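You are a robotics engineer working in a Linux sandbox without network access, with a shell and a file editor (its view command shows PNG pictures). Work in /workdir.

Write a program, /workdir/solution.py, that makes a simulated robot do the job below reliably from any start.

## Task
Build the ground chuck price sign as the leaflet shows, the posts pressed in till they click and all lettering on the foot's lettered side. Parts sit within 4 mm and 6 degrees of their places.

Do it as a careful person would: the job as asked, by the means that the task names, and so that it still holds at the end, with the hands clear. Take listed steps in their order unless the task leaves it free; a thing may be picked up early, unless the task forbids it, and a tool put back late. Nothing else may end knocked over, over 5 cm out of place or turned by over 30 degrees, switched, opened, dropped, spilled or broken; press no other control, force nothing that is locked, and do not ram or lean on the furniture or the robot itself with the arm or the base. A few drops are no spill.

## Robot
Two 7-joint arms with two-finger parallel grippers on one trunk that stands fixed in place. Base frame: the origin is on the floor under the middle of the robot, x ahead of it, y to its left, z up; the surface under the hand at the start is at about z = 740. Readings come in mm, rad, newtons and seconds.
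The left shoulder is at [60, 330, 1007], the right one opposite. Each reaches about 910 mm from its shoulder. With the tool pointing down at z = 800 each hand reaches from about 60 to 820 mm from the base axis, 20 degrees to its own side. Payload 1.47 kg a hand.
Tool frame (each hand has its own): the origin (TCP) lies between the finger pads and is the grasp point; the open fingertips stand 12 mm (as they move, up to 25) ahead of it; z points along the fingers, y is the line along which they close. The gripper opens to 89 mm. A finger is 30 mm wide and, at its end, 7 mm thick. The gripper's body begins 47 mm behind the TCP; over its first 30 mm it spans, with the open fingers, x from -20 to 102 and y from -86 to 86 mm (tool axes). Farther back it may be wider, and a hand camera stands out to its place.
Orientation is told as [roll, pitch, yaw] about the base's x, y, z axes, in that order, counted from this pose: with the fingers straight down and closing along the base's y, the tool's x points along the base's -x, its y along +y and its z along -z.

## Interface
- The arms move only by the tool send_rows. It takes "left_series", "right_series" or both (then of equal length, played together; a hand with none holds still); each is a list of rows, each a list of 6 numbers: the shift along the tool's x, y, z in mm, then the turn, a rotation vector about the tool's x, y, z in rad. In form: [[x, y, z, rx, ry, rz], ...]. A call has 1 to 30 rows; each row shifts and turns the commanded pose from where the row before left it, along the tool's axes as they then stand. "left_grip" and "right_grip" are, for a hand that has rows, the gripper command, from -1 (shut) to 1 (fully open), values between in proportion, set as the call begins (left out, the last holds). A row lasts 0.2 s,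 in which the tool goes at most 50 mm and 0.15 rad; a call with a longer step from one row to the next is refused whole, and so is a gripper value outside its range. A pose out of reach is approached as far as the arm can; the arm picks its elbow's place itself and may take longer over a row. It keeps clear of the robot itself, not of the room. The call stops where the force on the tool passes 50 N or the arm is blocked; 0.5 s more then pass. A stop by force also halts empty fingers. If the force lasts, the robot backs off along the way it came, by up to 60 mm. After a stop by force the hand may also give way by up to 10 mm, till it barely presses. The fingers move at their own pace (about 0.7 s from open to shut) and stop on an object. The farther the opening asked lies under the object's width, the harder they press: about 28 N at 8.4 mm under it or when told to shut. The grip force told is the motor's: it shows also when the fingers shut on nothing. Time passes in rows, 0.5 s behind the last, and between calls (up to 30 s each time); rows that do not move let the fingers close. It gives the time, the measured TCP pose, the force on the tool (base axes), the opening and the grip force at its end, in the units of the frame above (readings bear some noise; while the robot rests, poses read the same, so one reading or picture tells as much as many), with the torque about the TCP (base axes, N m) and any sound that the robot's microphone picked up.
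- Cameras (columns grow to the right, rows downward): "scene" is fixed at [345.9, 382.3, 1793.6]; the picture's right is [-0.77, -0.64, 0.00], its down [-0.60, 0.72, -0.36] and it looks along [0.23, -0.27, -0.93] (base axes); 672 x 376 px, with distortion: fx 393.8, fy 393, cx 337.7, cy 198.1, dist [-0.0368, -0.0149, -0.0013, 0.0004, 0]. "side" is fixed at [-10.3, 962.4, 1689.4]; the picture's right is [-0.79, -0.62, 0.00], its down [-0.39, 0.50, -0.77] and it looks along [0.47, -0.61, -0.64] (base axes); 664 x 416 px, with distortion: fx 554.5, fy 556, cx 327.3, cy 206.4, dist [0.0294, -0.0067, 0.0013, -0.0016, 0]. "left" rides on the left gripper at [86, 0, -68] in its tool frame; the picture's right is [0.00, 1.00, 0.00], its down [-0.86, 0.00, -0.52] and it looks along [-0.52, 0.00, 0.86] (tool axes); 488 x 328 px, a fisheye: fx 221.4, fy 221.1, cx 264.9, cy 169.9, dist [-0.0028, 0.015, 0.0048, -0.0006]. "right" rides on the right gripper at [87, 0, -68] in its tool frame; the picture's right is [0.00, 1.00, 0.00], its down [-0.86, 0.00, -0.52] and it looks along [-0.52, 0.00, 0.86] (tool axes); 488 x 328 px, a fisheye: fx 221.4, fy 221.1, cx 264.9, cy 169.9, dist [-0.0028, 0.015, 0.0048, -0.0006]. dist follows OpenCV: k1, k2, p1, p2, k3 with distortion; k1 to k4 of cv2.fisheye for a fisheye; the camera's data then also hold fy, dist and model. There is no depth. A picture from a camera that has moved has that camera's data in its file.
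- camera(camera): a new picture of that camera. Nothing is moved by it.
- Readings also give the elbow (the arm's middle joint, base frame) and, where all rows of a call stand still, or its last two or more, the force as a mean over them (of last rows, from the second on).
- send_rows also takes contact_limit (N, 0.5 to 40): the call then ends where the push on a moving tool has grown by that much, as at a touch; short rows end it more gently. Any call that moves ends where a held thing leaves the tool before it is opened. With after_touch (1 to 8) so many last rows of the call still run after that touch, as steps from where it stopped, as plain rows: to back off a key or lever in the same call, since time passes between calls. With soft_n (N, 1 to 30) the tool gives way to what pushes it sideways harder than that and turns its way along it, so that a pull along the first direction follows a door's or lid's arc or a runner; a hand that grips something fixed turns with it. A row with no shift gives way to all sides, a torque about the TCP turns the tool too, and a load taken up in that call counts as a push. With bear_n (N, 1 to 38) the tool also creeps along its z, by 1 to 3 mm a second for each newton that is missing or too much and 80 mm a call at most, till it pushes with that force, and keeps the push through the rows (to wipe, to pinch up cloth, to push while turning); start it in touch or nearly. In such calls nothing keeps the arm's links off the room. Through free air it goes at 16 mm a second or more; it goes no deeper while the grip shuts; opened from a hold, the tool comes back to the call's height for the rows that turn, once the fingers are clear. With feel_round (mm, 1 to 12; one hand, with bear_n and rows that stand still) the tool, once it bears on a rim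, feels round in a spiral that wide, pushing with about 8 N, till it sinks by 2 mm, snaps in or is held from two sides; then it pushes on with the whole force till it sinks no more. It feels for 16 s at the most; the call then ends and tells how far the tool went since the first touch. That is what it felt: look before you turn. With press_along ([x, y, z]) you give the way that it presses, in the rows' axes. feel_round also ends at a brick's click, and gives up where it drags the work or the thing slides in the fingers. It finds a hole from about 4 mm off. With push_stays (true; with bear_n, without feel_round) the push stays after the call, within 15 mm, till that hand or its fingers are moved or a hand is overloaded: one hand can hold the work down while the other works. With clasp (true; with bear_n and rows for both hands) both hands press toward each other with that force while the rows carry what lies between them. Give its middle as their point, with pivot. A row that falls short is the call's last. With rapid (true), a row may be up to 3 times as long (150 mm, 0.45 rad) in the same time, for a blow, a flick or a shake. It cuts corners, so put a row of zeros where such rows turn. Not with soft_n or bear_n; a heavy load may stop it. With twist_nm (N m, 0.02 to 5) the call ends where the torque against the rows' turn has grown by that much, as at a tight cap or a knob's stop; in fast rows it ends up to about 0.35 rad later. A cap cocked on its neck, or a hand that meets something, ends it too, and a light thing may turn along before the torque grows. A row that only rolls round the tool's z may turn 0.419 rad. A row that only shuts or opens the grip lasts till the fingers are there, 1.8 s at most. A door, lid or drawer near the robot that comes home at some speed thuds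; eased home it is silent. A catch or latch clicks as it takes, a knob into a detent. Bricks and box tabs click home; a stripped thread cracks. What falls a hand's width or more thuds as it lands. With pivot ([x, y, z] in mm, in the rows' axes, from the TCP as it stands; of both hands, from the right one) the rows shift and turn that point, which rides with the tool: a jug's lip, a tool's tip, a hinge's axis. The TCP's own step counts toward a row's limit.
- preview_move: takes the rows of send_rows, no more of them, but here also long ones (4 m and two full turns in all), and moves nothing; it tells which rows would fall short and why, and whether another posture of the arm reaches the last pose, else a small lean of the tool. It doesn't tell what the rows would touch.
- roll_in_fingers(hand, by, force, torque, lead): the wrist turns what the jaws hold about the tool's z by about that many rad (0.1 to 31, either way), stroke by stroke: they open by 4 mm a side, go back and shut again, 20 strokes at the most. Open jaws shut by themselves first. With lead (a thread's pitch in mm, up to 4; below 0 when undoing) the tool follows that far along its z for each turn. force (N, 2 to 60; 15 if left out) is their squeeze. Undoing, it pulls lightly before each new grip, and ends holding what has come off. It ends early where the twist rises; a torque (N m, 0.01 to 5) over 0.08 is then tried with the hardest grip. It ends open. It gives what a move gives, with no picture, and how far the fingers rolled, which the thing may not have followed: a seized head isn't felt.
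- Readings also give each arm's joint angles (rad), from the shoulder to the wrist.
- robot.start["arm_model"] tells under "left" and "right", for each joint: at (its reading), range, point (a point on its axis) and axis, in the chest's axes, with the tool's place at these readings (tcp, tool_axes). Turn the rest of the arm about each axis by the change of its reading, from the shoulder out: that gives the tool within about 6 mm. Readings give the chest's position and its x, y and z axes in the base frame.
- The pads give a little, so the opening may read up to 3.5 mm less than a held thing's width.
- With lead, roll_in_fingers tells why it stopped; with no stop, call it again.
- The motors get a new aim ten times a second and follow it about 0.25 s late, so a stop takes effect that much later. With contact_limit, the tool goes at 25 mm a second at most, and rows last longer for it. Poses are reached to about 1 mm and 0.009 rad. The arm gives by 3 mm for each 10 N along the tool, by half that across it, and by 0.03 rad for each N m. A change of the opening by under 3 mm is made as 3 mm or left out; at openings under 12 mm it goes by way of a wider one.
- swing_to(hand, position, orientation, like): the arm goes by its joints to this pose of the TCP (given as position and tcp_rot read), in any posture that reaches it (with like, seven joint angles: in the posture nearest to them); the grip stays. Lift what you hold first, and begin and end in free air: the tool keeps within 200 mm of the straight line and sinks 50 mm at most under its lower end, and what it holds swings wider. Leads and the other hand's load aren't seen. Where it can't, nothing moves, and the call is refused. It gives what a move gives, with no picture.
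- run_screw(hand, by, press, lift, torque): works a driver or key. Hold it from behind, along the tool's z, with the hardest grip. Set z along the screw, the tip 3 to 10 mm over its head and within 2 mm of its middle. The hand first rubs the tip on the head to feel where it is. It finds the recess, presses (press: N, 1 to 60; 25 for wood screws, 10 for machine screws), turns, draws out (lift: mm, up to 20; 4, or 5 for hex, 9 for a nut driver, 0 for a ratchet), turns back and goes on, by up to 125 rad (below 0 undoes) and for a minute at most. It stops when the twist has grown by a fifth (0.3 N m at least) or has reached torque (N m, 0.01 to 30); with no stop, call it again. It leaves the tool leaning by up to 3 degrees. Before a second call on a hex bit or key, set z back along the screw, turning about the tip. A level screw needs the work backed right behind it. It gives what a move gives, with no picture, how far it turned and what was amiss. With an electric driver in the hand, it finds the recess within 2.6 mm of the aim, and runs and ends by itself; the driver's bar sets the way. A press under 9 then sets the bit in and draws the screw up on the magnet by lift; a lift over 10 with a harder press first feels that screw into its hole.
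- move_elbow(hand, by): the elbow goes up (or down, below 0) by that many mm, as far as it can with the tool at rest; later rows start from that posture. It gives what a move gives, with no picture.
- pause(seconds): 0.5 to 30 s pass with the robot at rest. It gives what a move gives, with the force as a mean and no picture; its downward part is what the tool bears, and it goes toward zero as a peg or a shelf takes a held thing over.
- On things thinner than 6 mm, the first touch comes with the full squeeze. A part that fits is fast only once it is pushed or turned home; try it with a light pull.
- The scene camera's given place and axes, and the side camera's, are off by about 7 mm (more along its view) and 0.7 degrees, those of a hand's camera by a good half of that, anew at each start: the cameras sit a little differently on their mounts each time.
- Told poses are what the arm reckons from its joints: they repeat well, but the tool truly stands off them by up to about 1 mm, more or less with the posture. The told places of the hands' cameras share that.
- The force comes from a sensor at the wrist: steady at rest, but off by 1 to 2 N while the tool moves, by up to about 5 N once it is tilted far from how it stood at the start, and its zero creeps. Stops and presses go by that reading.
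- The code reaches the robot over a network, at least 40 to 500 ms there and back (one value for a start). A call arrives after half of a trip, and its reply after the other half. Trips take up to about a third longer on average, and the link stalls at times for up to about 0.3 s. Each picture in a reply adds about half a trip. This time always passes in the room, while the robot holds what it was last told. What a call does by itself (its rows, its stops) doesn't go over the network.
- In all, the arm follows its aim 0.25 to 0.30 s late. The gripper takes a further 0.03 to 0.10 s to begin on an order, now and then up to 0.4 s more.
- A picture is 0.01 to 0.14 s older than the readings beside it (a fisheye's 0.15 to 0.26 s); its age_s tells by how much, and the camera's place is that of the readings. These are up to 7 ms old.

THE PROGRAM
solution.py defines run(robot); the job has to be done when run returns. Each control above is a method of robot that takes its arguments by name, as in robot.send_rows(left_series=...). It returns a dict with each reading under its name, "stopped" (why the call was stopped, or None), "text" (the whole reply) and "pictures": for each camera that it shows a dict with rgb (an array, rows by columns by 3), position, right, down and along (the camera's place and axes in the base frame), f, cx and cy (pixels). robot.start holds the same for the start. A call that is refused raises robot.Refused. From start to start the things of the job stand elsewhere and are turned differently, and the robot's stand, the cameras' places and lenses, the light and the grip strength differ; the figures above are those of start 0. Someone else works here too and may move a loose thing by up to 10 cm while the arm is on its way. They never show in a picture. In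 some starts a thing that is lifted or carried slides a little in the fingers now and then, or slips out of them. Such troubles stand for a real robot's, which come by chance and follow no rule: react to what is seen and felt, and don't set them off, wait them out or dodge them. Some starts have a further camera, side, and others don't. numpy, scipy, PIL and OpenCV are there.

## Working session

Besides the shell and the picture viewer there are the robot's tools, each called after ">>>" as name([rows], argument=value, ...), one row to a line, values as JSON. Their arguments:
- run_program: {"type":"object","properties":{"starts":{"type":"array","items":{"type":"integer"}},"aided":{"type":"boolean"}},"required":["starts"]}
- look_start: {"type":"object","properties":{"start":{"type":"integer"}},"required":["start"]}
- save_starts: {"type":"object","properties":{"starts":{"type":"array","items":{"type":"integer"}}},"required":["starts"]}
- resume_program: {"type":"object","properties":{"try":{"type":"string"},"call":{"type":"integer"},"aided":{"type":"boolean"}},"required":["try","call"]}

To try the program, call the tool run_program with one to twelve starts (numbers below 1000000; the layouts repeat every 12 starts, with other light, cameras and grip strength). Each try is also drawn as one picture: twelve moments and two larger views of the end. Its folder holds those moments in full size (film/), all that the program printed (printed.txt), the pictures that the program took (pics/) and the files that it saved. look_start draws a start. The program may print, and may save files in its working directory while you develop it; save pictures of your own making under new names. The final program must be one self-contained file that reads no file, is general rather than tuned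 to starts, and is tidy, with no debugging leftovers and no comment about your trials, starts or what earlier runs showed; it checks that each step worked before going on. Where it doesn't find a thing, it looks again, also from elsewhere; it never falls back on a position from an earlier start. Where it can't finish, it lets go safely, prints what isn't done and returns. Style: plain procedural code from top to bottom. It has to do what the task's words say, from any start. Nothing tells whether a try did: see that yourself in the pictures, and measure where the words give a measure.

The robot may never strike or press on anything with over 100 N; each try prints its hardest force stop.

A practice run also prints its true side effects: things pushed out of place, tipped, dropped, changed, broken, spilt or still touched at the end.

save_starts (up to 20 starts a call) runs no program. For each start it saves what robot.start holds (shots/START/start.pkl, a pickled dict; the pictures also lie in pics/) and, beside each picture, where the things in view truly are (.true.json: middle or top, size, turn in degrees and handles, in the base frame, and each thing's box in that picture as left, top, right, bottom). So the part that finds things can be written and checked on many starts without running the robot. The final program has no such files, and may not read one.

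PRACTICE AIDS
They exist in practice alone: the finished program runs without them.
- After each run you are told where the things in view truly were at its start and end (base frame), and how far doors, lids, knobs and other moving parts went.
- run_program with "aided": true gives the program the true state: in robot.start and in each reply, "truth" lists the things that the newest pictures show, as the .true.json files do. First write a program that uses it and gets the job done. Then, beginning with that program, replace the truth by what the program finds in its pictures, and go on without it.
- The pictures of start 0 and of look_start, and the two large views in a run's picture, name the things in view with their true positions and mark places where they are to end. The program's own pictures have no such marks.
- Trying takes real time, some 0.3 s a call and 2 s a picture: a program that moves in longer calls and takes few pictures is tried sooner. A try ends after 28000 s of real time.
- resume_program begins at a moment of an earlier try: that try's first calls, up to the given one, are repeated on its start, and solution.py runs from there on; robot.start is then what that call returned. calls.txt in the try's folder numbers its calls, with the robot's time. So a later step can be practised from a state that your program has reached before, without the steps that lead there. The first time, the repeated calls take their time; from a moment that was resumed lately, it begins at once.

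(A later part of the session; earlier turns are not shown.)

```bash
cd /workdir && wc -l src/*.py && ls runs | tail -20
```

```text
  132 src/a_geometry.py
  112 src/b_shapes.py
  193 src/c_camera.py
  218 src/d_finding.py
  278 src/e_arms.py
  189 src/f_planning.py
  253 src/g_looking.py
  232 src/h_handling.py
   92 src/i_job.py
 1699 total
004_start0
005_start4
006_start4
007_start12
007_start13
007_start14
007_start15
007_start16
007_start17
007_start18
007_start19
007_start20
007_start21
007_start22
007_start23
008_start0
009_start0
010_start0
011_start0
011_start1
```

```bash
cd /workdir && cat src/a_*.py src/b_*.py
```

```text
"""Builds the ground chuck price sign with two arms and their hand cameras.

Lengths are in mm, angles in rad, poses are 4 x 4 matrices in the base frame. A part's own frame has
X along its width, Y through its thickness and Z up from its lower end; its lettering faces -Y.
"""
from itertools import product
from types import SimpleNamespace as Record

import cv2
import numpy as np
from numpy.linalg import inv, norm
from scipy import ndimage
from scipy.sparse import csgraph
from scipy.spatial.transform import Rotation

HANDS = ('left', 'right')
OTHER = {'left': 'right', 'right': 'left'}
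TABLE = 740.0
OPEN = 88.8
X, Y, Z = np.eye(3)

S = Record()  # what the robot knows at present; filled in by begin()


class Setback(Exception):
    """A step did not work out and has to be tried anew."""


# ---------------------------------------------------------------- poses and boxes

def pose(at=(0, 0, 0), turn=(0, 0, 0)):
    """Poses from places and rotation vectors."""
    at, turn = np.broadcast_arrays(np.asarray(at, float), np.asarray(turn, float))
    T = np.zeros((at.size // 3, 4, 4))
    T[:, :3, :3] = Rotation.from_rotvec(np.array(turn).reshape(-1, 3)).as_matrix()
    T[:, :3, 3] = at.reshape(-1, 3)
    T[:, 3, 3] = 1
    return T.reshape(at.shape[:-1] + (4, 4))


def axes_pose(at, x, y, z):
    T = np.eye(4)
    T[:3] = np.c_[x, y, z, at]
    return T


def put(T, points):
    return points @ T[..., :3, :3].swapaxes(-1, -2) + T[..., None, :3, 3]


def step_between(A, B):
    """The shift and turn, in A's axes, that lead from A to B."""
    D = inv(A) @ B
    return np.r_[D[:3, 3], Rotation.from_matrix(D[:3, :3]).as_rotvec()]


def unit(v):
    return v / np.maximum(norm(v, axis=-1, keepdims=True), 1e-9)


FACING_AWAY = pose(turn=np.pi * Z)
POINTING_DOWN = pose(turn=np.pi * Y)


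def box(x, y, z):
    """A box from a width or a span per axis: its pose, then a row of half sizes and a rounding radius."""
    spans = np.array([(-s / 2, s / 2) if np.isscalar(s) else s for s in (x, y, z)], float)
    return np.vstack([pose(spans.mean(1)), np.r_[np.ptp(spans, axis=1) / 2, 0]])


def rods(a, b, radius):
    """Rounded boxes along the stretches from a to b."""
    z = unit(b - a)
    x = unit(np.cross(z, [0.31, 0.57, 0.76]))
    out = np.zeros(a.shape[:-1] + (5, 4))
    out[..., :3, :] = np.stack([x, np.cross(z, x), z, (a + b) / 2], -1)
    out[..., 3, 3] = 1
    out[..., 4, 2] = norm(b - a, axis=-1) / 2
    out[..., 4, 3] = radius
    return out


def placed(T, boxes):
    frames = T[..., None, :, :] @ boxes[..., :4, :]
    return np.concatenate([frames, np.broadcast_to(boxes[..., 4:, :], frames.shape[:-2] + (1, 4))], -2)


def corners(boxes):
    signs = np.array(list(product((-1, 1), repeat=3)))
    return put(boxes[:, :4], signs * boxes[:, None, 4, :3]).reshape(-1, 3)


def distance_to(points, boxes):
    """Distances from points to boxes, with the boxes on the last axis; negative inside."""
    local = np.einsum('...mi,mij->...mj', points[..., None, :] - boxes[:, :3, 3], boxes[:, :3, :3])
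    over = abs(local) - boxes[:, 4, :3]
    return norm(np.maximum(over, 0), axis=-1) + np.minimum(over.max(-1), 0) - boxes[:, 4, 3]


def gaps(a, b):
    """The widest separation of each pair of boxes along their 15 separating axes."""
    R = a[:, :3, :3].swapaxes(1, 2) @ b[:, :3, :3]
    d = np.einsum('ni,nij->nj', b[:, :3, 3] - a[:, :3, 3], a[:, :3, :3])
    own, theirs = np.broadcast_to(np.eye(3), R.shape), R.swapaxes(1, 2)
    crossed = np.cross(own[:, :, None], theirs[:, None]).reshape(-1, 9, 3)
    axes = np.concatenate([own, theirs, unit(crossed + 1e-6)], 1)
    apart = abs(axes @ d[..., None]) - abs(axes) @ a[:, 4, :3, None] - abs(axes @ R) @ b[:, 4, :3, None]
    return apart.max((1, 2)) - a[:, 4, 3] - b[:, 4, 3]


def clearance(moving, fixed, most=30.0):
    """For each set of moving boxes, how far it stays from the fixed ones, up to `most`."""
    sets = moving.reshape((-1,) + moving.shape[-3:])
    out = np.full(len(sets), float(most))
    for first in range(0, len(sets) if len(fixed) else 0, 200):
        some = sets[first:first + 200]
        radius = norm(some[..., 4, :3], axis=-1) + some[..., 4, 3]
        n, k, m = np.nonzero(distance_to(some[..., :3, 3], fixed) - radius[..., None] < most)
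        if len(n):
            np.minimum.at(out, first + n, gaps(some[n, k], fixed[m]))
    return out.reshape(moving.shape[:-3])


def blocked(eye, points, boxes, pad=0.0):
    """Which points have one of the boxes between them and the eye."""
    half = (boxes[:, 4, :3] + boxes[:, 4, 3:] + pad)[..., None]
    to_box = boxes[:, :3, :3].swapaxes(1, 2)
    start = to_box @ (eye - boxes[:, :3, 3])[..., None]
    way = to_box @ (points - eye).T + 1e-9
    t0, t1 = (-half - start) / way, (half - start) / way
    enter, leave = np.minimum(t0, t1).max(1), np.maximum(t0, t1).min(1)
    return ((enter < leave) & (enter > 0) & (enter < 1)).any(0)


# ---------------------------------------------------------------- shapes of the parts and of the hand

def edge_rows(points, along, face_a, face_b, widths, is_rim=False):
    return [np.r_[p, along, face_a, face_b, widths, is_rim] for p in points]


def spread(half, step=4.0):
    """Places along an edge that keep off its corners."""
    return np.linspace(2 - half, half - 2, int(2 * half / step)) if half >= step else np.zeros(1)


def box_edges(boxes, outlined):
    """Points on the outer edges of the outlined boxes, with each edge's direction and its two faces."""
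    rows = []
    for b, a, su, sv in product(outlined, range(3), (-1, 1), (-1, 1)):
        u, v, half = (a + 1) % 3, (a + 2) % 3, b[4, :3]
        along, face_u, face_v = b[:3, a], su * b[:3, u], sv * b[:3, v]
        points = b[:3, 3] + half[u] * face_u + half[v] * face_v + spread(half[a], max(4, half[a] / 14))[:, None] * along
        beside = points + 0.2 * np.array([face_u + face_v, face_u - face_v, face_v - face_u])[:, None]
        if half[a] > 2.7:
            free = distance_to(beside, boxes).min((0, 2)) > 0
            rows += edge_rows(points[free], along, face_u, face_v, 2 * half[[v, u]])
    return rows


def rim_edges(x, z, width, depth):
    """Points on the rim of a pocket that opens upward."""
    rows = []
    for (out, along, reach, length), side in product(((X, Y, width, depth), (Y, X, depth, width)), (-1, 1)):
        points = [x, 0, z] + side * out * reach / 2 + spread(length / 2)[:, None] * along
        rows += edge_rows(points, along, Z, -side * out, (50, 50), True)
    return rows


def post_edges(half_groove, plug):
    """Points on the rims of the grooves up a post's narrow sides, and round the top of its black plug."""
    rows = []
    for x, y in product((-1, 1), repeat=2):
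        rows += edge_rows([12 * x, half_groove * y, 0] + np.arange(plug + 4, 158, 8)[:, None] * Z, Z, x * X, -y * Y, (50, 50), True)
        rows += edge_rows([0, 9 * y, plug] + x * np.arange(1, 11, 3)[:, None] * X, X, y * Y, Z, (50, 50), True)
        rows += edge_rows([12 * x, 0, plug] + y * np.array([[5], [7]]) * Y, Y, x * X, Z, (50, 50), True)
    return rows


def oval_edges(width, height, middle, thickness):
    rows = []
    for a, side in product(np.radians(np.arange(-70, 251, 8)), (-1, 1)):
        point = [width / 2 * np.cos(a), side * thickness / 2, middle + height / 2 * np.sin(a)]
        out = unit(np.array([height * np.cos(a), 0, width * np.sin(a)]))
        rows += edge_rows([point], np.cross(Y, out), side * Y, out, (height, thickness))
    return rows


def shape(colours, boxes, more_edges=(), outlined=slice(None), text=None):
    """A kind of thing. Its first box is its body; `text` spans its lettering as (half width, Z from, Z to)."""
    boxes = np.array(boxes)
    ends = corners(boxes)
    edges = np.array(box_edges(boxes, boxes[outlined]) + list(more_edges))
    return Record(colours=colours, boxes=boxes, edges=edges, text=text, middle=(ends.min(0) + ends.max(0)) / 2,
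                  size=np.ptp(ends, axis=0))


SOCKETS = (-115, 115)
SLOTS = {'$': -80, '3': -40, '.': 0, '9': 40, '8': 80}
SHAPES = {
    'foot': shape(['black'], [box(270.6, 32, (12, 36)), box(280, 100, (0, 12))],
                  [row for x in SOCKETS for row in rim_edges(x, 34, 24.6, 18.6)], text=(65, 18, 30)),
    'post': shape(['grey', 'white', 'black'], [box(24, 18, (0, 161))], post_edges(3.4, 22)),
    'rail': shape(['black'], [box(204, 18, (0, 22)), box(218, 6, (3, 22))],
                  [row for x in SLOTS.values() for row in rim_edges(x, 20, 30.6, 6.6)], text=(55, 6, 16)),
    'tile': shape(['yellow'], [box(36, 12, (12, 64)), box(30, 6, (0, 12))], text=(15, 15, 61)),
    'panel': shape(['red'], [box(218, 6, (0, 52))], text=(90, 17, 37)),
    'bar': shape(['black'], [box(264, 27, (0, 20)), box(37, 18.6, (20, 30))], rim_edges(0, 28, 20.6, 6.6)),
    'flag': shape(['orange'], [box(60, 6, (15.5, 50.5)), box(20, 6, (0, 11)), box(98, 6, (26, 40)), box(16, 6, (11, 55))],
                  oval_edges(104, 44, 33, 6), slice(1, 2), text=(36, 26, 39)),
    'spare panel': shape(['blue'], [box(218, 6, (0, 52))]),
    'tile holder': shape(['grey'], [box(260, 50, (0, 20))]),
    'post holder': shape(['grey'], [box(260, 50, (0, 28))]),
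    'panel holder': shape(['grey'], [box(250, 50, (0, 16))]),
    'flag holder': shape(['grey'], [box(120, 50, (0, 20))]),
    'leaflet': shape(['white'], [box(420, 193, (0, 4)), *placed(pose(-96 * Y, -0.47 * X), box(420, (0, 2), (0, 297))[None])],
                     outlined=slice(1)),
}
# Where a part can be gripped: a block of it, and the axes along which the fingers may close on that block.
GRIP_BLOCKS = {
    'post': [(box(24, 18, (0, 161)), (0, 1))],
    'rail': [(box(204, 18, (0, 22)), (1, 2))],
    'tile': [(box(36, 12, (12, 64)), (0, 1)), (box(26, 12, (0, 64)), (2,))],
    'panel': [(box(218, 6, (0, 52)), (1, 2))],
    'bar': [(box(264, 27, (0, 20)), (1,)), (box(26, 27, (0, 30)), (2,))],
    'flag': [(box(64, 6, (13, 53)), (1,)), (box(20, 6, (0, 55)), (2,))],
}
ROOM = np.array([box((150, 1100), 1800, (640, TABLE)), box((1010, 1100), 1800, (TABLE, 1600)),
                 box((-200, 150), 860, (640, 1000)), box((-130, 0), 130, (1000, 1900))])
UNSEEN = box((250, 1010), 1600, (TABLE, TABLE + 180))[None]  # where things may stand before the table has been seen


def tip(gap):
    """How far the fingertips stand ahead of the TCP at this opening."""
    return np.sqrt(55 ** 2 - (gap / 2 - 9) ** 2) - 30


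def hand_boxes(gap):
    """The gripper in its tool frame: the fingers first, then their links, the camera and the housing."""
    g, t = gap / 2, tip(gap)
    fingers = [box(width, (side * (g + inner), side * (g + outer)), (t - back, t - front))
               for width, inner, outer, back, front in ((31, 0, 7.5, 40, 0), (31, 0, 12, 40, 14), (38, 1, 25, 58, 29))
               for side in (-1, 1)]
    links = [box(38, (side * 2, side * (g + 42)), (-77, t - 47)) for side in (-1, 1)]
    return np.array(fingers + links + [box((20, 103), 56, (-100, -47)), box(78, 112, (-155, -76))])
```

```bash
cd /workdir && cat src/c_*.py src/d_*.py
```

```text
# ---------------------------------------------------------------- hand cameras and fitting shapes to their pictures

SIGHT = unit(np.array([-0.517, 0, 0.856]))
MOUNT = axes_pose([86.5, 0, -67.6], Y, np.cross(SIGHT, Y), SIGHT)


def project(view, points):
    """Pixels of points that are given in a fisheye camera's own axes."""
    off_axis = np.hypot(points[..., 0], points[..., 1]) + 1e-9
    angle = np.arctan2(off_axis, points[..., 2])
    scale = angle * np.polyval(view.lens, np.minimum(angle, 1.3) ** 2) / off_axis
    return points[..., :2] * scale[..., None] * view.focal + view.centre


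def pixel_rays(view, pixels):
    flat = (pixels - view.centre) / view.focal
    angle = radius = norm(flat, axis=-1, keepdims=True) + 1e-9
    for _ in range(6):
        angle = radius / np.polyval(view.lens, angle ** 2)
    return np.concatenate([np.sin(angle) * flat / radius, np.cos(angle)], -1)


def in_picture(view, pixels):
    height, width = view.rgb.shape[:2]
    u, v = pixels[..., 0], pixels[..., 1]
    return (u > 5) & (u < width - 6) & (v > 5) & (v < height - 24) & (norm(pixels - view.centre, axis=-1) < 238)


def sample(picture, pixels):
    grid = pixels.reshape(len(pixels), -1, 2).astype(np.float32)
    values = cv2.remap(picture, grid, None, cv2.INTER_LINEAR, borderMode=cv2.BORDER_REPLICATE)
    return values.reshape(pixels.shape[:-1] + picture.shape[2:])


def make_view(hand, picture, tool, robot_boxes):
    """A picture with all that is needed to measure in it. `slack` takes up the error of the told tool pose."""
    rgb = picture['rgb'].astype(np.float32) / 255
    return Record(hand=hand, rgb=rgb, light=rgb ** 2, tool=tool, slack=Record(T=np.eye(4)), robot=robot_boxes,
                  labels=None, focal=np.array([picture['f'], picture['fy']]), centre=np.array([picture['cx'], picture['cy']]),
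                  lens=np.r_[picture['dist'][::-1], 1])


def camera_of(view):
    return view.tool @ view.slack.T @ S.mount[view.hand]


def thing(kind, T):
    return Record(kind=kind, shape=SHAPES[kind], T=T, sign=None, sided=False, quality=0.0, seen=0.0, tried=[])


def middle_of(item):
    return put(item.T, item.shape.middle)[0]


def boxes_of(things):
    return np.concatenate([np.zeros((0, 5, 4))] + [placed(t.T, t.shape.boxes) for t in things])


def nearest_edges(view, pixels, normals, reach):
    """How far along each normal the picture's nearest strong edge lies, and its contrast."""
    steps = np.arange(-reach - 3, reach + 3.01, 0.5)
    across = np.arange(-2, 3)[:, None, None] * (normals[:, ::-1] * [1, -1])[:, None, None]
    profile = sample(view.light, pixels[:, None, None] + steps[:, None] * normals[:, None, None] + across).mean(1)
    slope, contrast = (norm(ndimage.gaussian_filter1d(p, 1.5, axis=1, order=1), axis=-1)
                       for p in (profile, 295 * np.sqrt(profile)))
    peak = (slope[:, 1:-1] >= slope[:, :-2]) & (slope[:, 1:-1] > slope[:, 2:]) & (abs(steps[1:-1]) <= reach)
    k = (np.sqrt(contrast[:, 1:-1]) * peak * np.exp(-0.5 * (steps[1:-1] / reach) ** 2)).argmax(1) + 1
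    n = np.arange(len(pixels))
    before, at, after = slope[n, k - 1], slope[n, k], slope[n, k + 1]
    offset = steps[k] + np.clip(0.25 * (before - after) / np.minimum(before - 2 * at + after, -1e-6), -0.5, 0.5)
    return offset, contrast[n, k] * peak.any(1)


def visible_edges(view, item, screens):
    """The edge points of a thing that should show in a view: place, direction, and the span of a face beside
    the edge that is too narrow in the picture for its two edges to be told apart."""
    camera, edges = camera_of(view), item.shape.edges
    edges = edges[in_picture(view, project(view, put(inv(camera) @ item.T, edges[:, :3])))]
    points, along, face_a, face_b, (width_a, width_b, is_rim) = *np.split(edges[:, :12], 4, 1), edges[:, 12:].T
    to_eye = (inv(item.T) @ camera)[:3, 3] - points
    lengthwise, front_a, front_b = ((unit(to_eye) * v).sum(1) for v in (along, face_a, face_b))
    least = 4.5 * norm(to_eye, axis=1) / view.focal[0]
    narrow_a, narrow_b = ((f > 0) & (f * w < least) for f, w in ((front_a, width_a), (front_b, width_b)))
    outline = (front_a > 0) != (front_b > 0)
    crease = (front_a > 0) & (front_b > 0) & ~narrow_a & ~narrow_b
    shown = np.where(is_rim, front_a > 0.45, outline | crease) & (abs(lengthwise) < 0.95)
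    span = -(narrow_a * width_a)[:, None] * face_b - (narrow_b * width_b)[:, None] * face_a
    probes = put(item.T, points + np.where(is_rim[:, None], 2.4 * face_a, 0.4 * (face_a + face_b)))[shown]
    eye = camera[:3, 3]
    hidden = blocked(eye, probes, boxes_of([item])) | blocked(eye, probes, screens, 0.3)
    hidden |= blocked(eye, probes, view.robot, 2.0)
    return np.c_[points, along, span * (1 - is_rim[:, None])][shown][~hidden]


def edge_terms(view, to_camera, edges, reach):
    """Offsets between drawn and seen edges, their weights, and how they change as the points move in camera axes."""
    points, R = put(to_camera, edges[:, :3]), to_camera[:3, :3]
    pixels = project(view, points)
    slopes = np.stack([project(view, points + 0.01 * axis) - pixels for axis in (X, Y, Z)], -1) / 0.01
    tangent = np.einsum('nij,nj->ni', slopes, edges[:, 3:6] @ R.T)
    normals = unit(tangent[:, ::-1] * [1, -1])
    pull = np.einsum('ni,nij->nj', normals, slopes)
    span = (pull @ R * edges[:, 6:9]).sum(1)
    offset, contrast = nearest_edges(view, pixels, normals, reach + 1)
    offset -= np.clip(offset, np.minimum(span, 0), np.maximum(span, 0))
    worth = np.minimum(1, 0.8 * norm(tangent, axis=1))
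    strength = worth * np.clip(contrast / 8, 0, 1) ** 2
    return Record(offset=offset, points=points, pixels=pixels, pull=pull, worth=worth, match=strength * np.exp(-offset ** 2),
                  weight=2 * strength / (1 + (4 * offset / reach) ** 2) / (1 + span ** 2 / 2))


def motion_rows(T, terms):
    """How the offsets change as the frame whose pose in camera axes is T shifts and turns along its own axes."""
    pull = terms.pull @ T[:3, :3]
    return np.c_[pull, np.cross(put(inv(T), terms.points), pull)]


def screens_near(item, eyes, others):
    """Those boxes of other things that may stand between a thing and one of the eyes."""
    boxes = boxes_of([t for t in others if t is not item])
    middle = np.broadcast_to(middle_of(item), (len(eyes), 3))
    sights = rods(middle, np.array(eyes), norm(item.shape.size) / 2)
    return boxes[clearance(boxes[:, None], sights) < 10] if len(boxes) else boxes


def fit(views, groups, others=(), reaches=(6, 4, 3, 2, 2), slack=(0, 0)):
    """Moves groups of things until their edges lie on the edges in the views, and notes how well each then fits.

    A group is (things, doubt): its things move as one, about the middle of the first, and `doubt` gives how far
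    it may be off along and about that thing's axes. The views' poses may shift and turn by `slack`.
    """
    items = [t for things, _ in groups for t in things]
    eyes = [camera_of(v)[:3, 3] for v in views]
    screens = {id(t): screens_near(t, eyes, [o for o in others if all(o is not i for i in items)]) for t in items}
    slacks = {id(v.slack): v.slack for v in views}
    doubts = [d for _, d in groups] + [np.repeat(slack, 3) + 1e-5] * len(slacks)
    stiffness = 1 / np.concatenate(doubts).astype(float) ** 2
    moved = np.zeros(len(stiffness))
    for reach in reaches:
        H, g = np.diag(stiffness), -stiffness * moved
        for k, (things, _) in enumerate(groups):
            pivot = things[0].T @ pose(things[0].shape.middle)
            for item in things:
                around = np.concatenate([screens[id(item)], boxes_of([t for t in items if t is not item])])
                found = expected = 0.0
                for view in views:
                    n = len(groups) + list(slacks).index(id(view.slack))
                    edges, from_base = visible_edges(view, item, around), inv(camera_of(view))
                    if len(edges) < 3:
                        continue
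                    terms = edge_terms(view, from_base @ item.T, edges, reach)
                    J = np.c_[motion_rows(from_base @ pivot, terms), -motion_rows(inv(S.mount[view.hand]), terms)]
                    index = np.r_[6 * k:6 * k + 6, 6 * n:6 * n + 6]
                    H[np.ix_(index, index)] += J.T @ (J * terms.weight[:, None])
                    g[index] += J.T @ (terms.weight * terms.offset)
                    found, expected = found + terms.match.sum(), expected + terms.worth.sum()
                item.quality, item.seen = found / (expected + 3), expected
        change = np.linalg.solve(H, g)
        moved += change
        for (things, _), d in zip(groups, change.reshape(-1, 6)):
            pivot = things[0].T @ pose(things[0].shape.middle)
            for item in things:
                item.T = pivot @ pose(d[:3], d[3:]) @ inv(pivot) @ item.T
        for give, d in zip(slacks.values(), change.reshape(-1, 6)[len(groups):]):
            give.T = give.T @ pose(d[:3], d[3:])


def finger_outline(gap):
    """Points and directions along the outline of the fingers, as their own camera sees it."""
    g, t = gap / 2, tip(gap) - 1.4
    lines = [([-14.8, g, t - 32], [-14.8, g, t - 3]), ([-11, g, t], [11, g, t]), ([14.8, g + 2.5, t], [14.8, g + 4.5, t]),
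             ([15.3, g + 7.3, t - 10], [15.3, g + 7.3, t - 2]), ([15.3, g + 11.6, t - 25], [15.3, g + 11.6, t - 17])]
    lines = np.concatenate([np.array(lines) * [1, side, 1] for side in (-1, 1)])
    return np.array([np.r_[p, unit(b - a), 0, 0, 0] for a, b in lines
                     for p in np.linspace(a, b, max(2, int(norm(b - a) / 2.5)))])


def find_mount(views, gap):
    """Where a camera truly sits on its hand, from the outline of the fingers in several of its views."""
    blend = Record(**{**vars(views[0]), 'light': np.mean([v.light for v in views], 0)})
    outline, stiffness, results = finger_outline(gap), 1 / np.repeat([5, 0.004], 3) ** 2, []
    for guess in product((-9, -3, 3, 9), repeat=3):
        mount = MOUNT @ pose(guess)
        for reach in (8, 6, 4, 3, 2, 2):
            terms = edge_terms(blend, inv(mount), outline, reach)
            J = -motion_rows(np.eye(4), terms)
            d = np.linalg.solve(np.diag(stiffness) + J.T @ (J * terms.weight[:, None]),
                                J.T @ (terms.weight * terms.offset) - stiffness * step_between(MOUNT, mount))
            mount = mount @ pose(d[:3], d[3:])
        results.append((terms.weight.mean(), mount))
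    return max(results, key=lambda r: r[0])[1]


# ---------------------------------------------------------------- finding things

COLOURS = ('table', 'black', 'grey', 'white', 'yellow', 'orange', 'red', 'blue', 'any')
CELL = 4.0
LAYERS = 18
WHOLE_TABLE = ((230, -680), (990, 760))
# How things may rest: a turn from upright, and a height over the table for those that stand in a holder.
UPRIGHT, ON_FACE, ON_BACK, ON_SIDE, ON_HEAD = (pose(turn=v) for v in (0 * X, X * np.pi / 2, -X * np.pi / 2,
                                                                     Y * np.pi / 2, Y * np.pi))
RESTS = {'tile': ((ON_FACE, 0), (UPRIGHT, 0), (UPRIGHT, 9), (ON_SIDE, 0), (ON_HEAD, 0)),
         'flag': ((UPRIGHT, 9), (UPRIGHT, 0), (ON_FACE, 0)), 'panel': ((UPRIGHT, 8), (UPRIGHT, 0), (ON_FACE, 0)),
         'rail': ((UPRIGHT, 0), (ON_FACE, 0), (ON_HEAD, 0)), 'bar': ((UPRIGHT, 0), (ON_FACE, 0)),
         'post': ((ON_FACE, 0), (ON_SIDE, 0)), 'spare panel': ((UPRIGHT, 8),)}
ON_TABLE = (4, 4, 0.01, 1e-4, 1e-4, 0.1)
ANYHOW = (3, 3, 3, 0.1, 0.1, 0.1)


def bits(colours):
    return sum(1 << COLOURS.index(c) for c in colours)


def log_colours(view):
    return np.log(cv2.GaussianBlur(view.rgb, (0, 0), 0.7) + 0.02)


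def table_colour(views):
    """The bare table's colour in one camera, as the commonest colour where the table lies."""
    points = np.array(list(product(range(300, 800, 20), range(-500, 500, 20), [TABLE])))
    values = []
    for view in views:
        pixels = project(view, put(inv(camera_of(view)), points))
        values.append(sample(log_colours(view), pixels[in_picture(view, pixels)]))
    return np.median(np.concatenate(values), 0)


def labels_of(view):
    """For each pixel the colours it may be, as bits; none where the robot is in the way."""
    if view.labels is None:
        r, g, b = np.moveaxis(log_colours(view) - S.table_colour[view.hand], -1, 0)
        warm, cool = r - g, b - g
        plain = (abs(warm + 0.15) < 0.2) & (cool > 0.15) & (cool < 0.45)
        tests = [(abs(warm) < 0.085) & (abs(cool) < 0.15) & (r > -0.75), (r < -0.68) & (abs(warm) < 0.35) & (cool > -0.25),
                 plain & (r > -1.15) & (r < 0.1), plain & (r > -0.15), (cool < -0.3) & (warm < 0.06),
                 (warm > 0.16) & (warm < 0.68) & (cool < -0.1), (warm > 0.5) & (cool > -0.3), warm < -0.45, r > -np.inf]
        height, width = r.shape
        pixels = np.mgrid[1.5:width:4, 1.5:height:4].T
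        camera = camera_of(view)
        far = put(camera, 900 * pixel_rays(view, pixels.reshape(-1, 2)))
        free = in_picture(view, pixels) & ~blocked(camera[:3, 3], far, view.robot, 2.0).reshape(pixels.shape[:2])
        free = np.kron(free, np.ones((4, 4), int))[:height, :width]
        view.labels = (sum(test << k for k, test in enumerate(np.array(tests, int))) * free).astype(np.uint16)
    return view.labels


def labels_at(view, points):
    camera = camera_of(view)
    local = put(inv(camera).astype(np.float32), points)
    u, v = np.moveaxis(np.rint(project(view, local)).astype(int), -1, 0)
    labels = labels_of(view)
    return labels[v.clip(0, labels.shape[0] - 1), u.clip(0, labels.shape[1] - 1)] * (norm(local, axis=-1) < 750)


def scan(views, zone):
    """What each view shows at each cell of the space just over a zone of the table."""
    xs, ys = (np.arange(low, high, CELL) for low, high in zip(*zone))
    cells = np.stack(np.meshgrid(xs, ys, TABLE + CELL * (np.arange(LAYERS) + 0.5), indexing='ij'), -1).astype(np.float32)
    return Record(views=views, cells=cells, labels=np.array([labels_at(view, cells) for view in views]))


def evidence(space, colours, known):
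    """How well the views agree that a cell is filled with these colours, leaving out what known things explain."""
    def count(mask):
        return (space.labels & mask > 0).sum(0, dtype=np.float32)
    votes = (count(bits(colours)) - 1.5 * count(bits(['table']))) / np.maximum(count(bits(['any'])), 2)
    for item in known:
        near = norm(space.cells[:, :, 0] - middle_of(item), axis=-1) < 0.6 * norm(item.shape.size)
        room = 4 if set(item.shape.colours) & set(colours) else 0
        votes[near] *= distance_to(space.cells[near], boxes_of([item])).min(-1) > room
    return votes.clip(-0.3, 1)


def resting(kind, rest, height):
    """The pose of a thing that rests at this height with its middle over the origin."""
    T = rest @ pose(-SHAPES[kind].middle)
    return pose([0, 0, height - put(T, corners(SHAPES[kind].boxes))[:, 2].min()]) @ T


def template(kind, T):
    """Points just within each of a resting thing's four sides, and points just outside them."""
    boxes = placed(T, SHAPES[kind].boxes)
    low, high = corners(boxes).min(0), corners(boxes).max(0)
    high[2] = min(high[2], TABLE + (CELL if kind == 'leaflet' else CELL * LAYERS))
    inside, outside = [], []
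    for out in (X, -X, Y, -Y):
        points = np.random.default_rng(0).uniform(low, high, (1500, 3))
        points += (max(low @ out, high @ out) - 2.9 - points @ out)[:, None] * out
        points = points[distance_to(points, boxes).min(1) < 0][:28]
        inside, outside = inside + list(points), outside + list(points + 9 * out)
    return np.array(inside), np.array(outside)


def guesses(space, votes, kind, poses, most=4):
    """The likeliest places and turns for a thing in each of the given resting poses."""
    seeds = np.argwhere(ndimage.maximum_filter(votes[:, :, :8].max(-1) > 0.45, 3))
    if not len(seeds):
        return []
    seeds = seeds[::1 + len(seeds) // 8000]
    margin = int(norm(SHAPES[kind].size) / 2 / CELL) + 5
    padded = np.pad(votes, ((margin, margin), (margin, margin), (0, 0)))
    strides = np.array([padded.shape[1] * LAYERS, LAYERS, 1])
    first = (seeds + margin) @ strides[:2]
    turns = pose(turn=np.arange(0, np.pi, 8 / SHAPES[kind].size.max())[:, None] * Z)
    out = []
    for T in poses:
        inside, outside = template(kind, T)
        weights = np.r_[np.full(len(inside), 1 / len(inside)), np.full(len(outside), -0.6 / len(outside))]
        offsets = np.floor((put(turns, np.r_[inside, outside]) - TABLE * Z) / CELL + [0.5, 0.5, 0]).astype(int) @ strides
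        scores = np.array([padded.ravel()[first[:, None] + o] @ weights.astype(np.float32) for o in offsets])
        for _ in range(most):
            turn, seed = np.unravel_index(scores.argmax(), scores.shape)
            if scores[turn, seed] > 0.2:
                out.append((scores[turn, seed], pose(space.cells[(*seeds[seed], 0)] * [1, 1, 0]) @ turns[turn] @ T))
            scores[:, norm(seeds - seeds[seed], axis=1) * CELL < 25] = 0
    return sorted(out, key=lambda g: -g[0])


def colour_share(views, item, others):
    """How much of a thing's surface in view has the thing's colour rather than the table's."""
    b = item.shape.boxes[0]
    local = np.array([p for p in product((-1, -0.7, -0.25, 0.25, 0.7, 1), repeat=3) if np.sum(np.abs(p) == 1) == 1])
    points = put(item.T @ b[:4], local * b[4, :3] + 0.3 * np.trunc(local))
    screens = np.concatenate([boxes_of([item]), screens_near(item, [camera_of(v)[:3, 3] for v in views], others)])
    labels = np.concatenate([labels_at(v, points[~blocked(camera_of(v)[:3, 3], points, screens)]) for v in views])
    return np.sum(labels & bits(item.shape.colours) > 0) / (np.sum(labels > 0) + 1)


def best_views(views, item, most=5):
    middle = middle_of(item)
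    showing = [v for v in views if in_picture(v, project(v, put(inv(camera_of(v)), middle)))[0]]
    ends = corners(boxes_of([item])[:1])
    return sorted(showing, key=lambda v: norm(camera_of(v)[:3, 3] - middle)
                  * (1 + blocked(camera_of(v)[:3, 3], ends, v.robot).mean()))[:most]


def in_own_axes(item, doubt, frame=UPRIGHT):
    """A doubt along and about a frame's axes, told in the thing's axes."""
    return np.sqrt(((item.T[:3, :3].T @ frame[:3, :3]) ** 2 @ np.reshape(doubt, (2, 3)).T ** 2).T.ravel())


def about_middle(item, motion):
    """A thing's pose after a motion that is given in the base's axes, about the thing's middle."""
    middle = pose(middle_of(item))
    return middle @ motion @ inv(middle) @ item.T


def stands_raised(item):
    return item.T[2, 2] > 0.99 and TABLE + 6 < item.T[2, 3] < TABLE + 11


def holder_under(item, kind):
    return thing(kind, pose([*item.T[:2, 3], TABLE], np.arctan2(item.T[1, 0], item.T[0, 0]) * Z))


def best_fit(views, candidates, others, doubt, reaches=(5, 3, 2, 2), frame=UPRIGHT):
    """Fits each candidate on its own and returns the one that matches the views best; in doubt, the first."""
    for item in candidates:
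        around = list(others) + ([holder_under(item, 'tile holder')] if stands_raised(item) else [])
        fit(views, [([item], in_own_axes(item, doubt, frame))], around, reaches)
        if item.kind != 'post':
            item.quality *= min(1, 0.3 + colour_share(views, item, around))
    return max(candidates, key=lambda t: (t.quality * (1.06 if t is candidates[0] else 1) - 0.25) * (t.seen + 10))


def has_room(item, known):
    """Whether a thing keeps out of the known things; only a holder may have something in it."""
    solid = [k for k in known if ('holder' in k.kind) == ('holder' in item.kind) or 'foot' in (k.kind, item.kind)]
    return clearance(boxes_of([item]), boxes_of(solid)) > -2.5


def find(space, kinds, known, least=0.45):
    """The best match in a scanned space for one of these kinds of thing, or None."""
    votes = evidence(space, SHAPES[kinds[0]].colours, known)
    found = [(score, thing(kind, T)) for kind in kinds for score, T in guesses(
        space, votes, kind, [resting(kind, rest, TABLE + height) for rest, height in RESTS.get(kind, [(UPRIGHT, 0)])])]
    found.sort(key=lambda g: -g[0])
    while found:
        top, leader = found[0]
        here = [norm(middle_of(t) - middle_of(leader)) < 45 for _, t in found]
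        rivals = [t for (score, t), near in zip(found, here) if near and score > 0.6 * top][:5]
        rivals += [thing(t.kind, about_middle(t, FACING_AWAY)) for t in rivals if abs(t.T[2, 2]) < 0.5]
        found = [g for g, near in zip(found, here) if not near]
        best = best_fit(best_views(space.views, leader), rivals, known, ON_TABLE)
        if best.quality > least and has_room(best, known):
            return best
    return None


def posts_in(holder, views, known):
    """The posts that stand in a holder, the likeliest first."""
    posts = [thing('post', holder.T @ pose([x, 0, 8])) for x in range(-112, 113, 4)]
    for post in posts:
        fit(best_views(views, post, 4), [([post], (1.5, 0.1, 0.1, 1e-3, 1e-3, 1e-3))], known, (2, 2))
    posts.sort(key=lambda t: -t.quality)
    return [t for k, t in enumerate(posts) if all(norm(middle_of(t) - middle_of(o)) > 30 for o in posts[:k])]


def true_up_mounts(views, item):
    """Turns each camera about the fingers until all its views agree on where a thing lies on the table."""
    shared = {hand: Record(T=np.eye(4)) for hand in HANDS}
    for view in views:
        view.slack = shared[view.hand]
    fit(views, [([item], in_own_axes(item, ON_TABLE))], reaches=(5, 4, 3, 3, 2, 2), slack=(0.2, 0.005))
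    for hand in HANDS:
        S.mount[hand] = shared[hand].T @ S.mount[hand]
    for view in views:
        view.slack = Record(T=np.eye(4))
```

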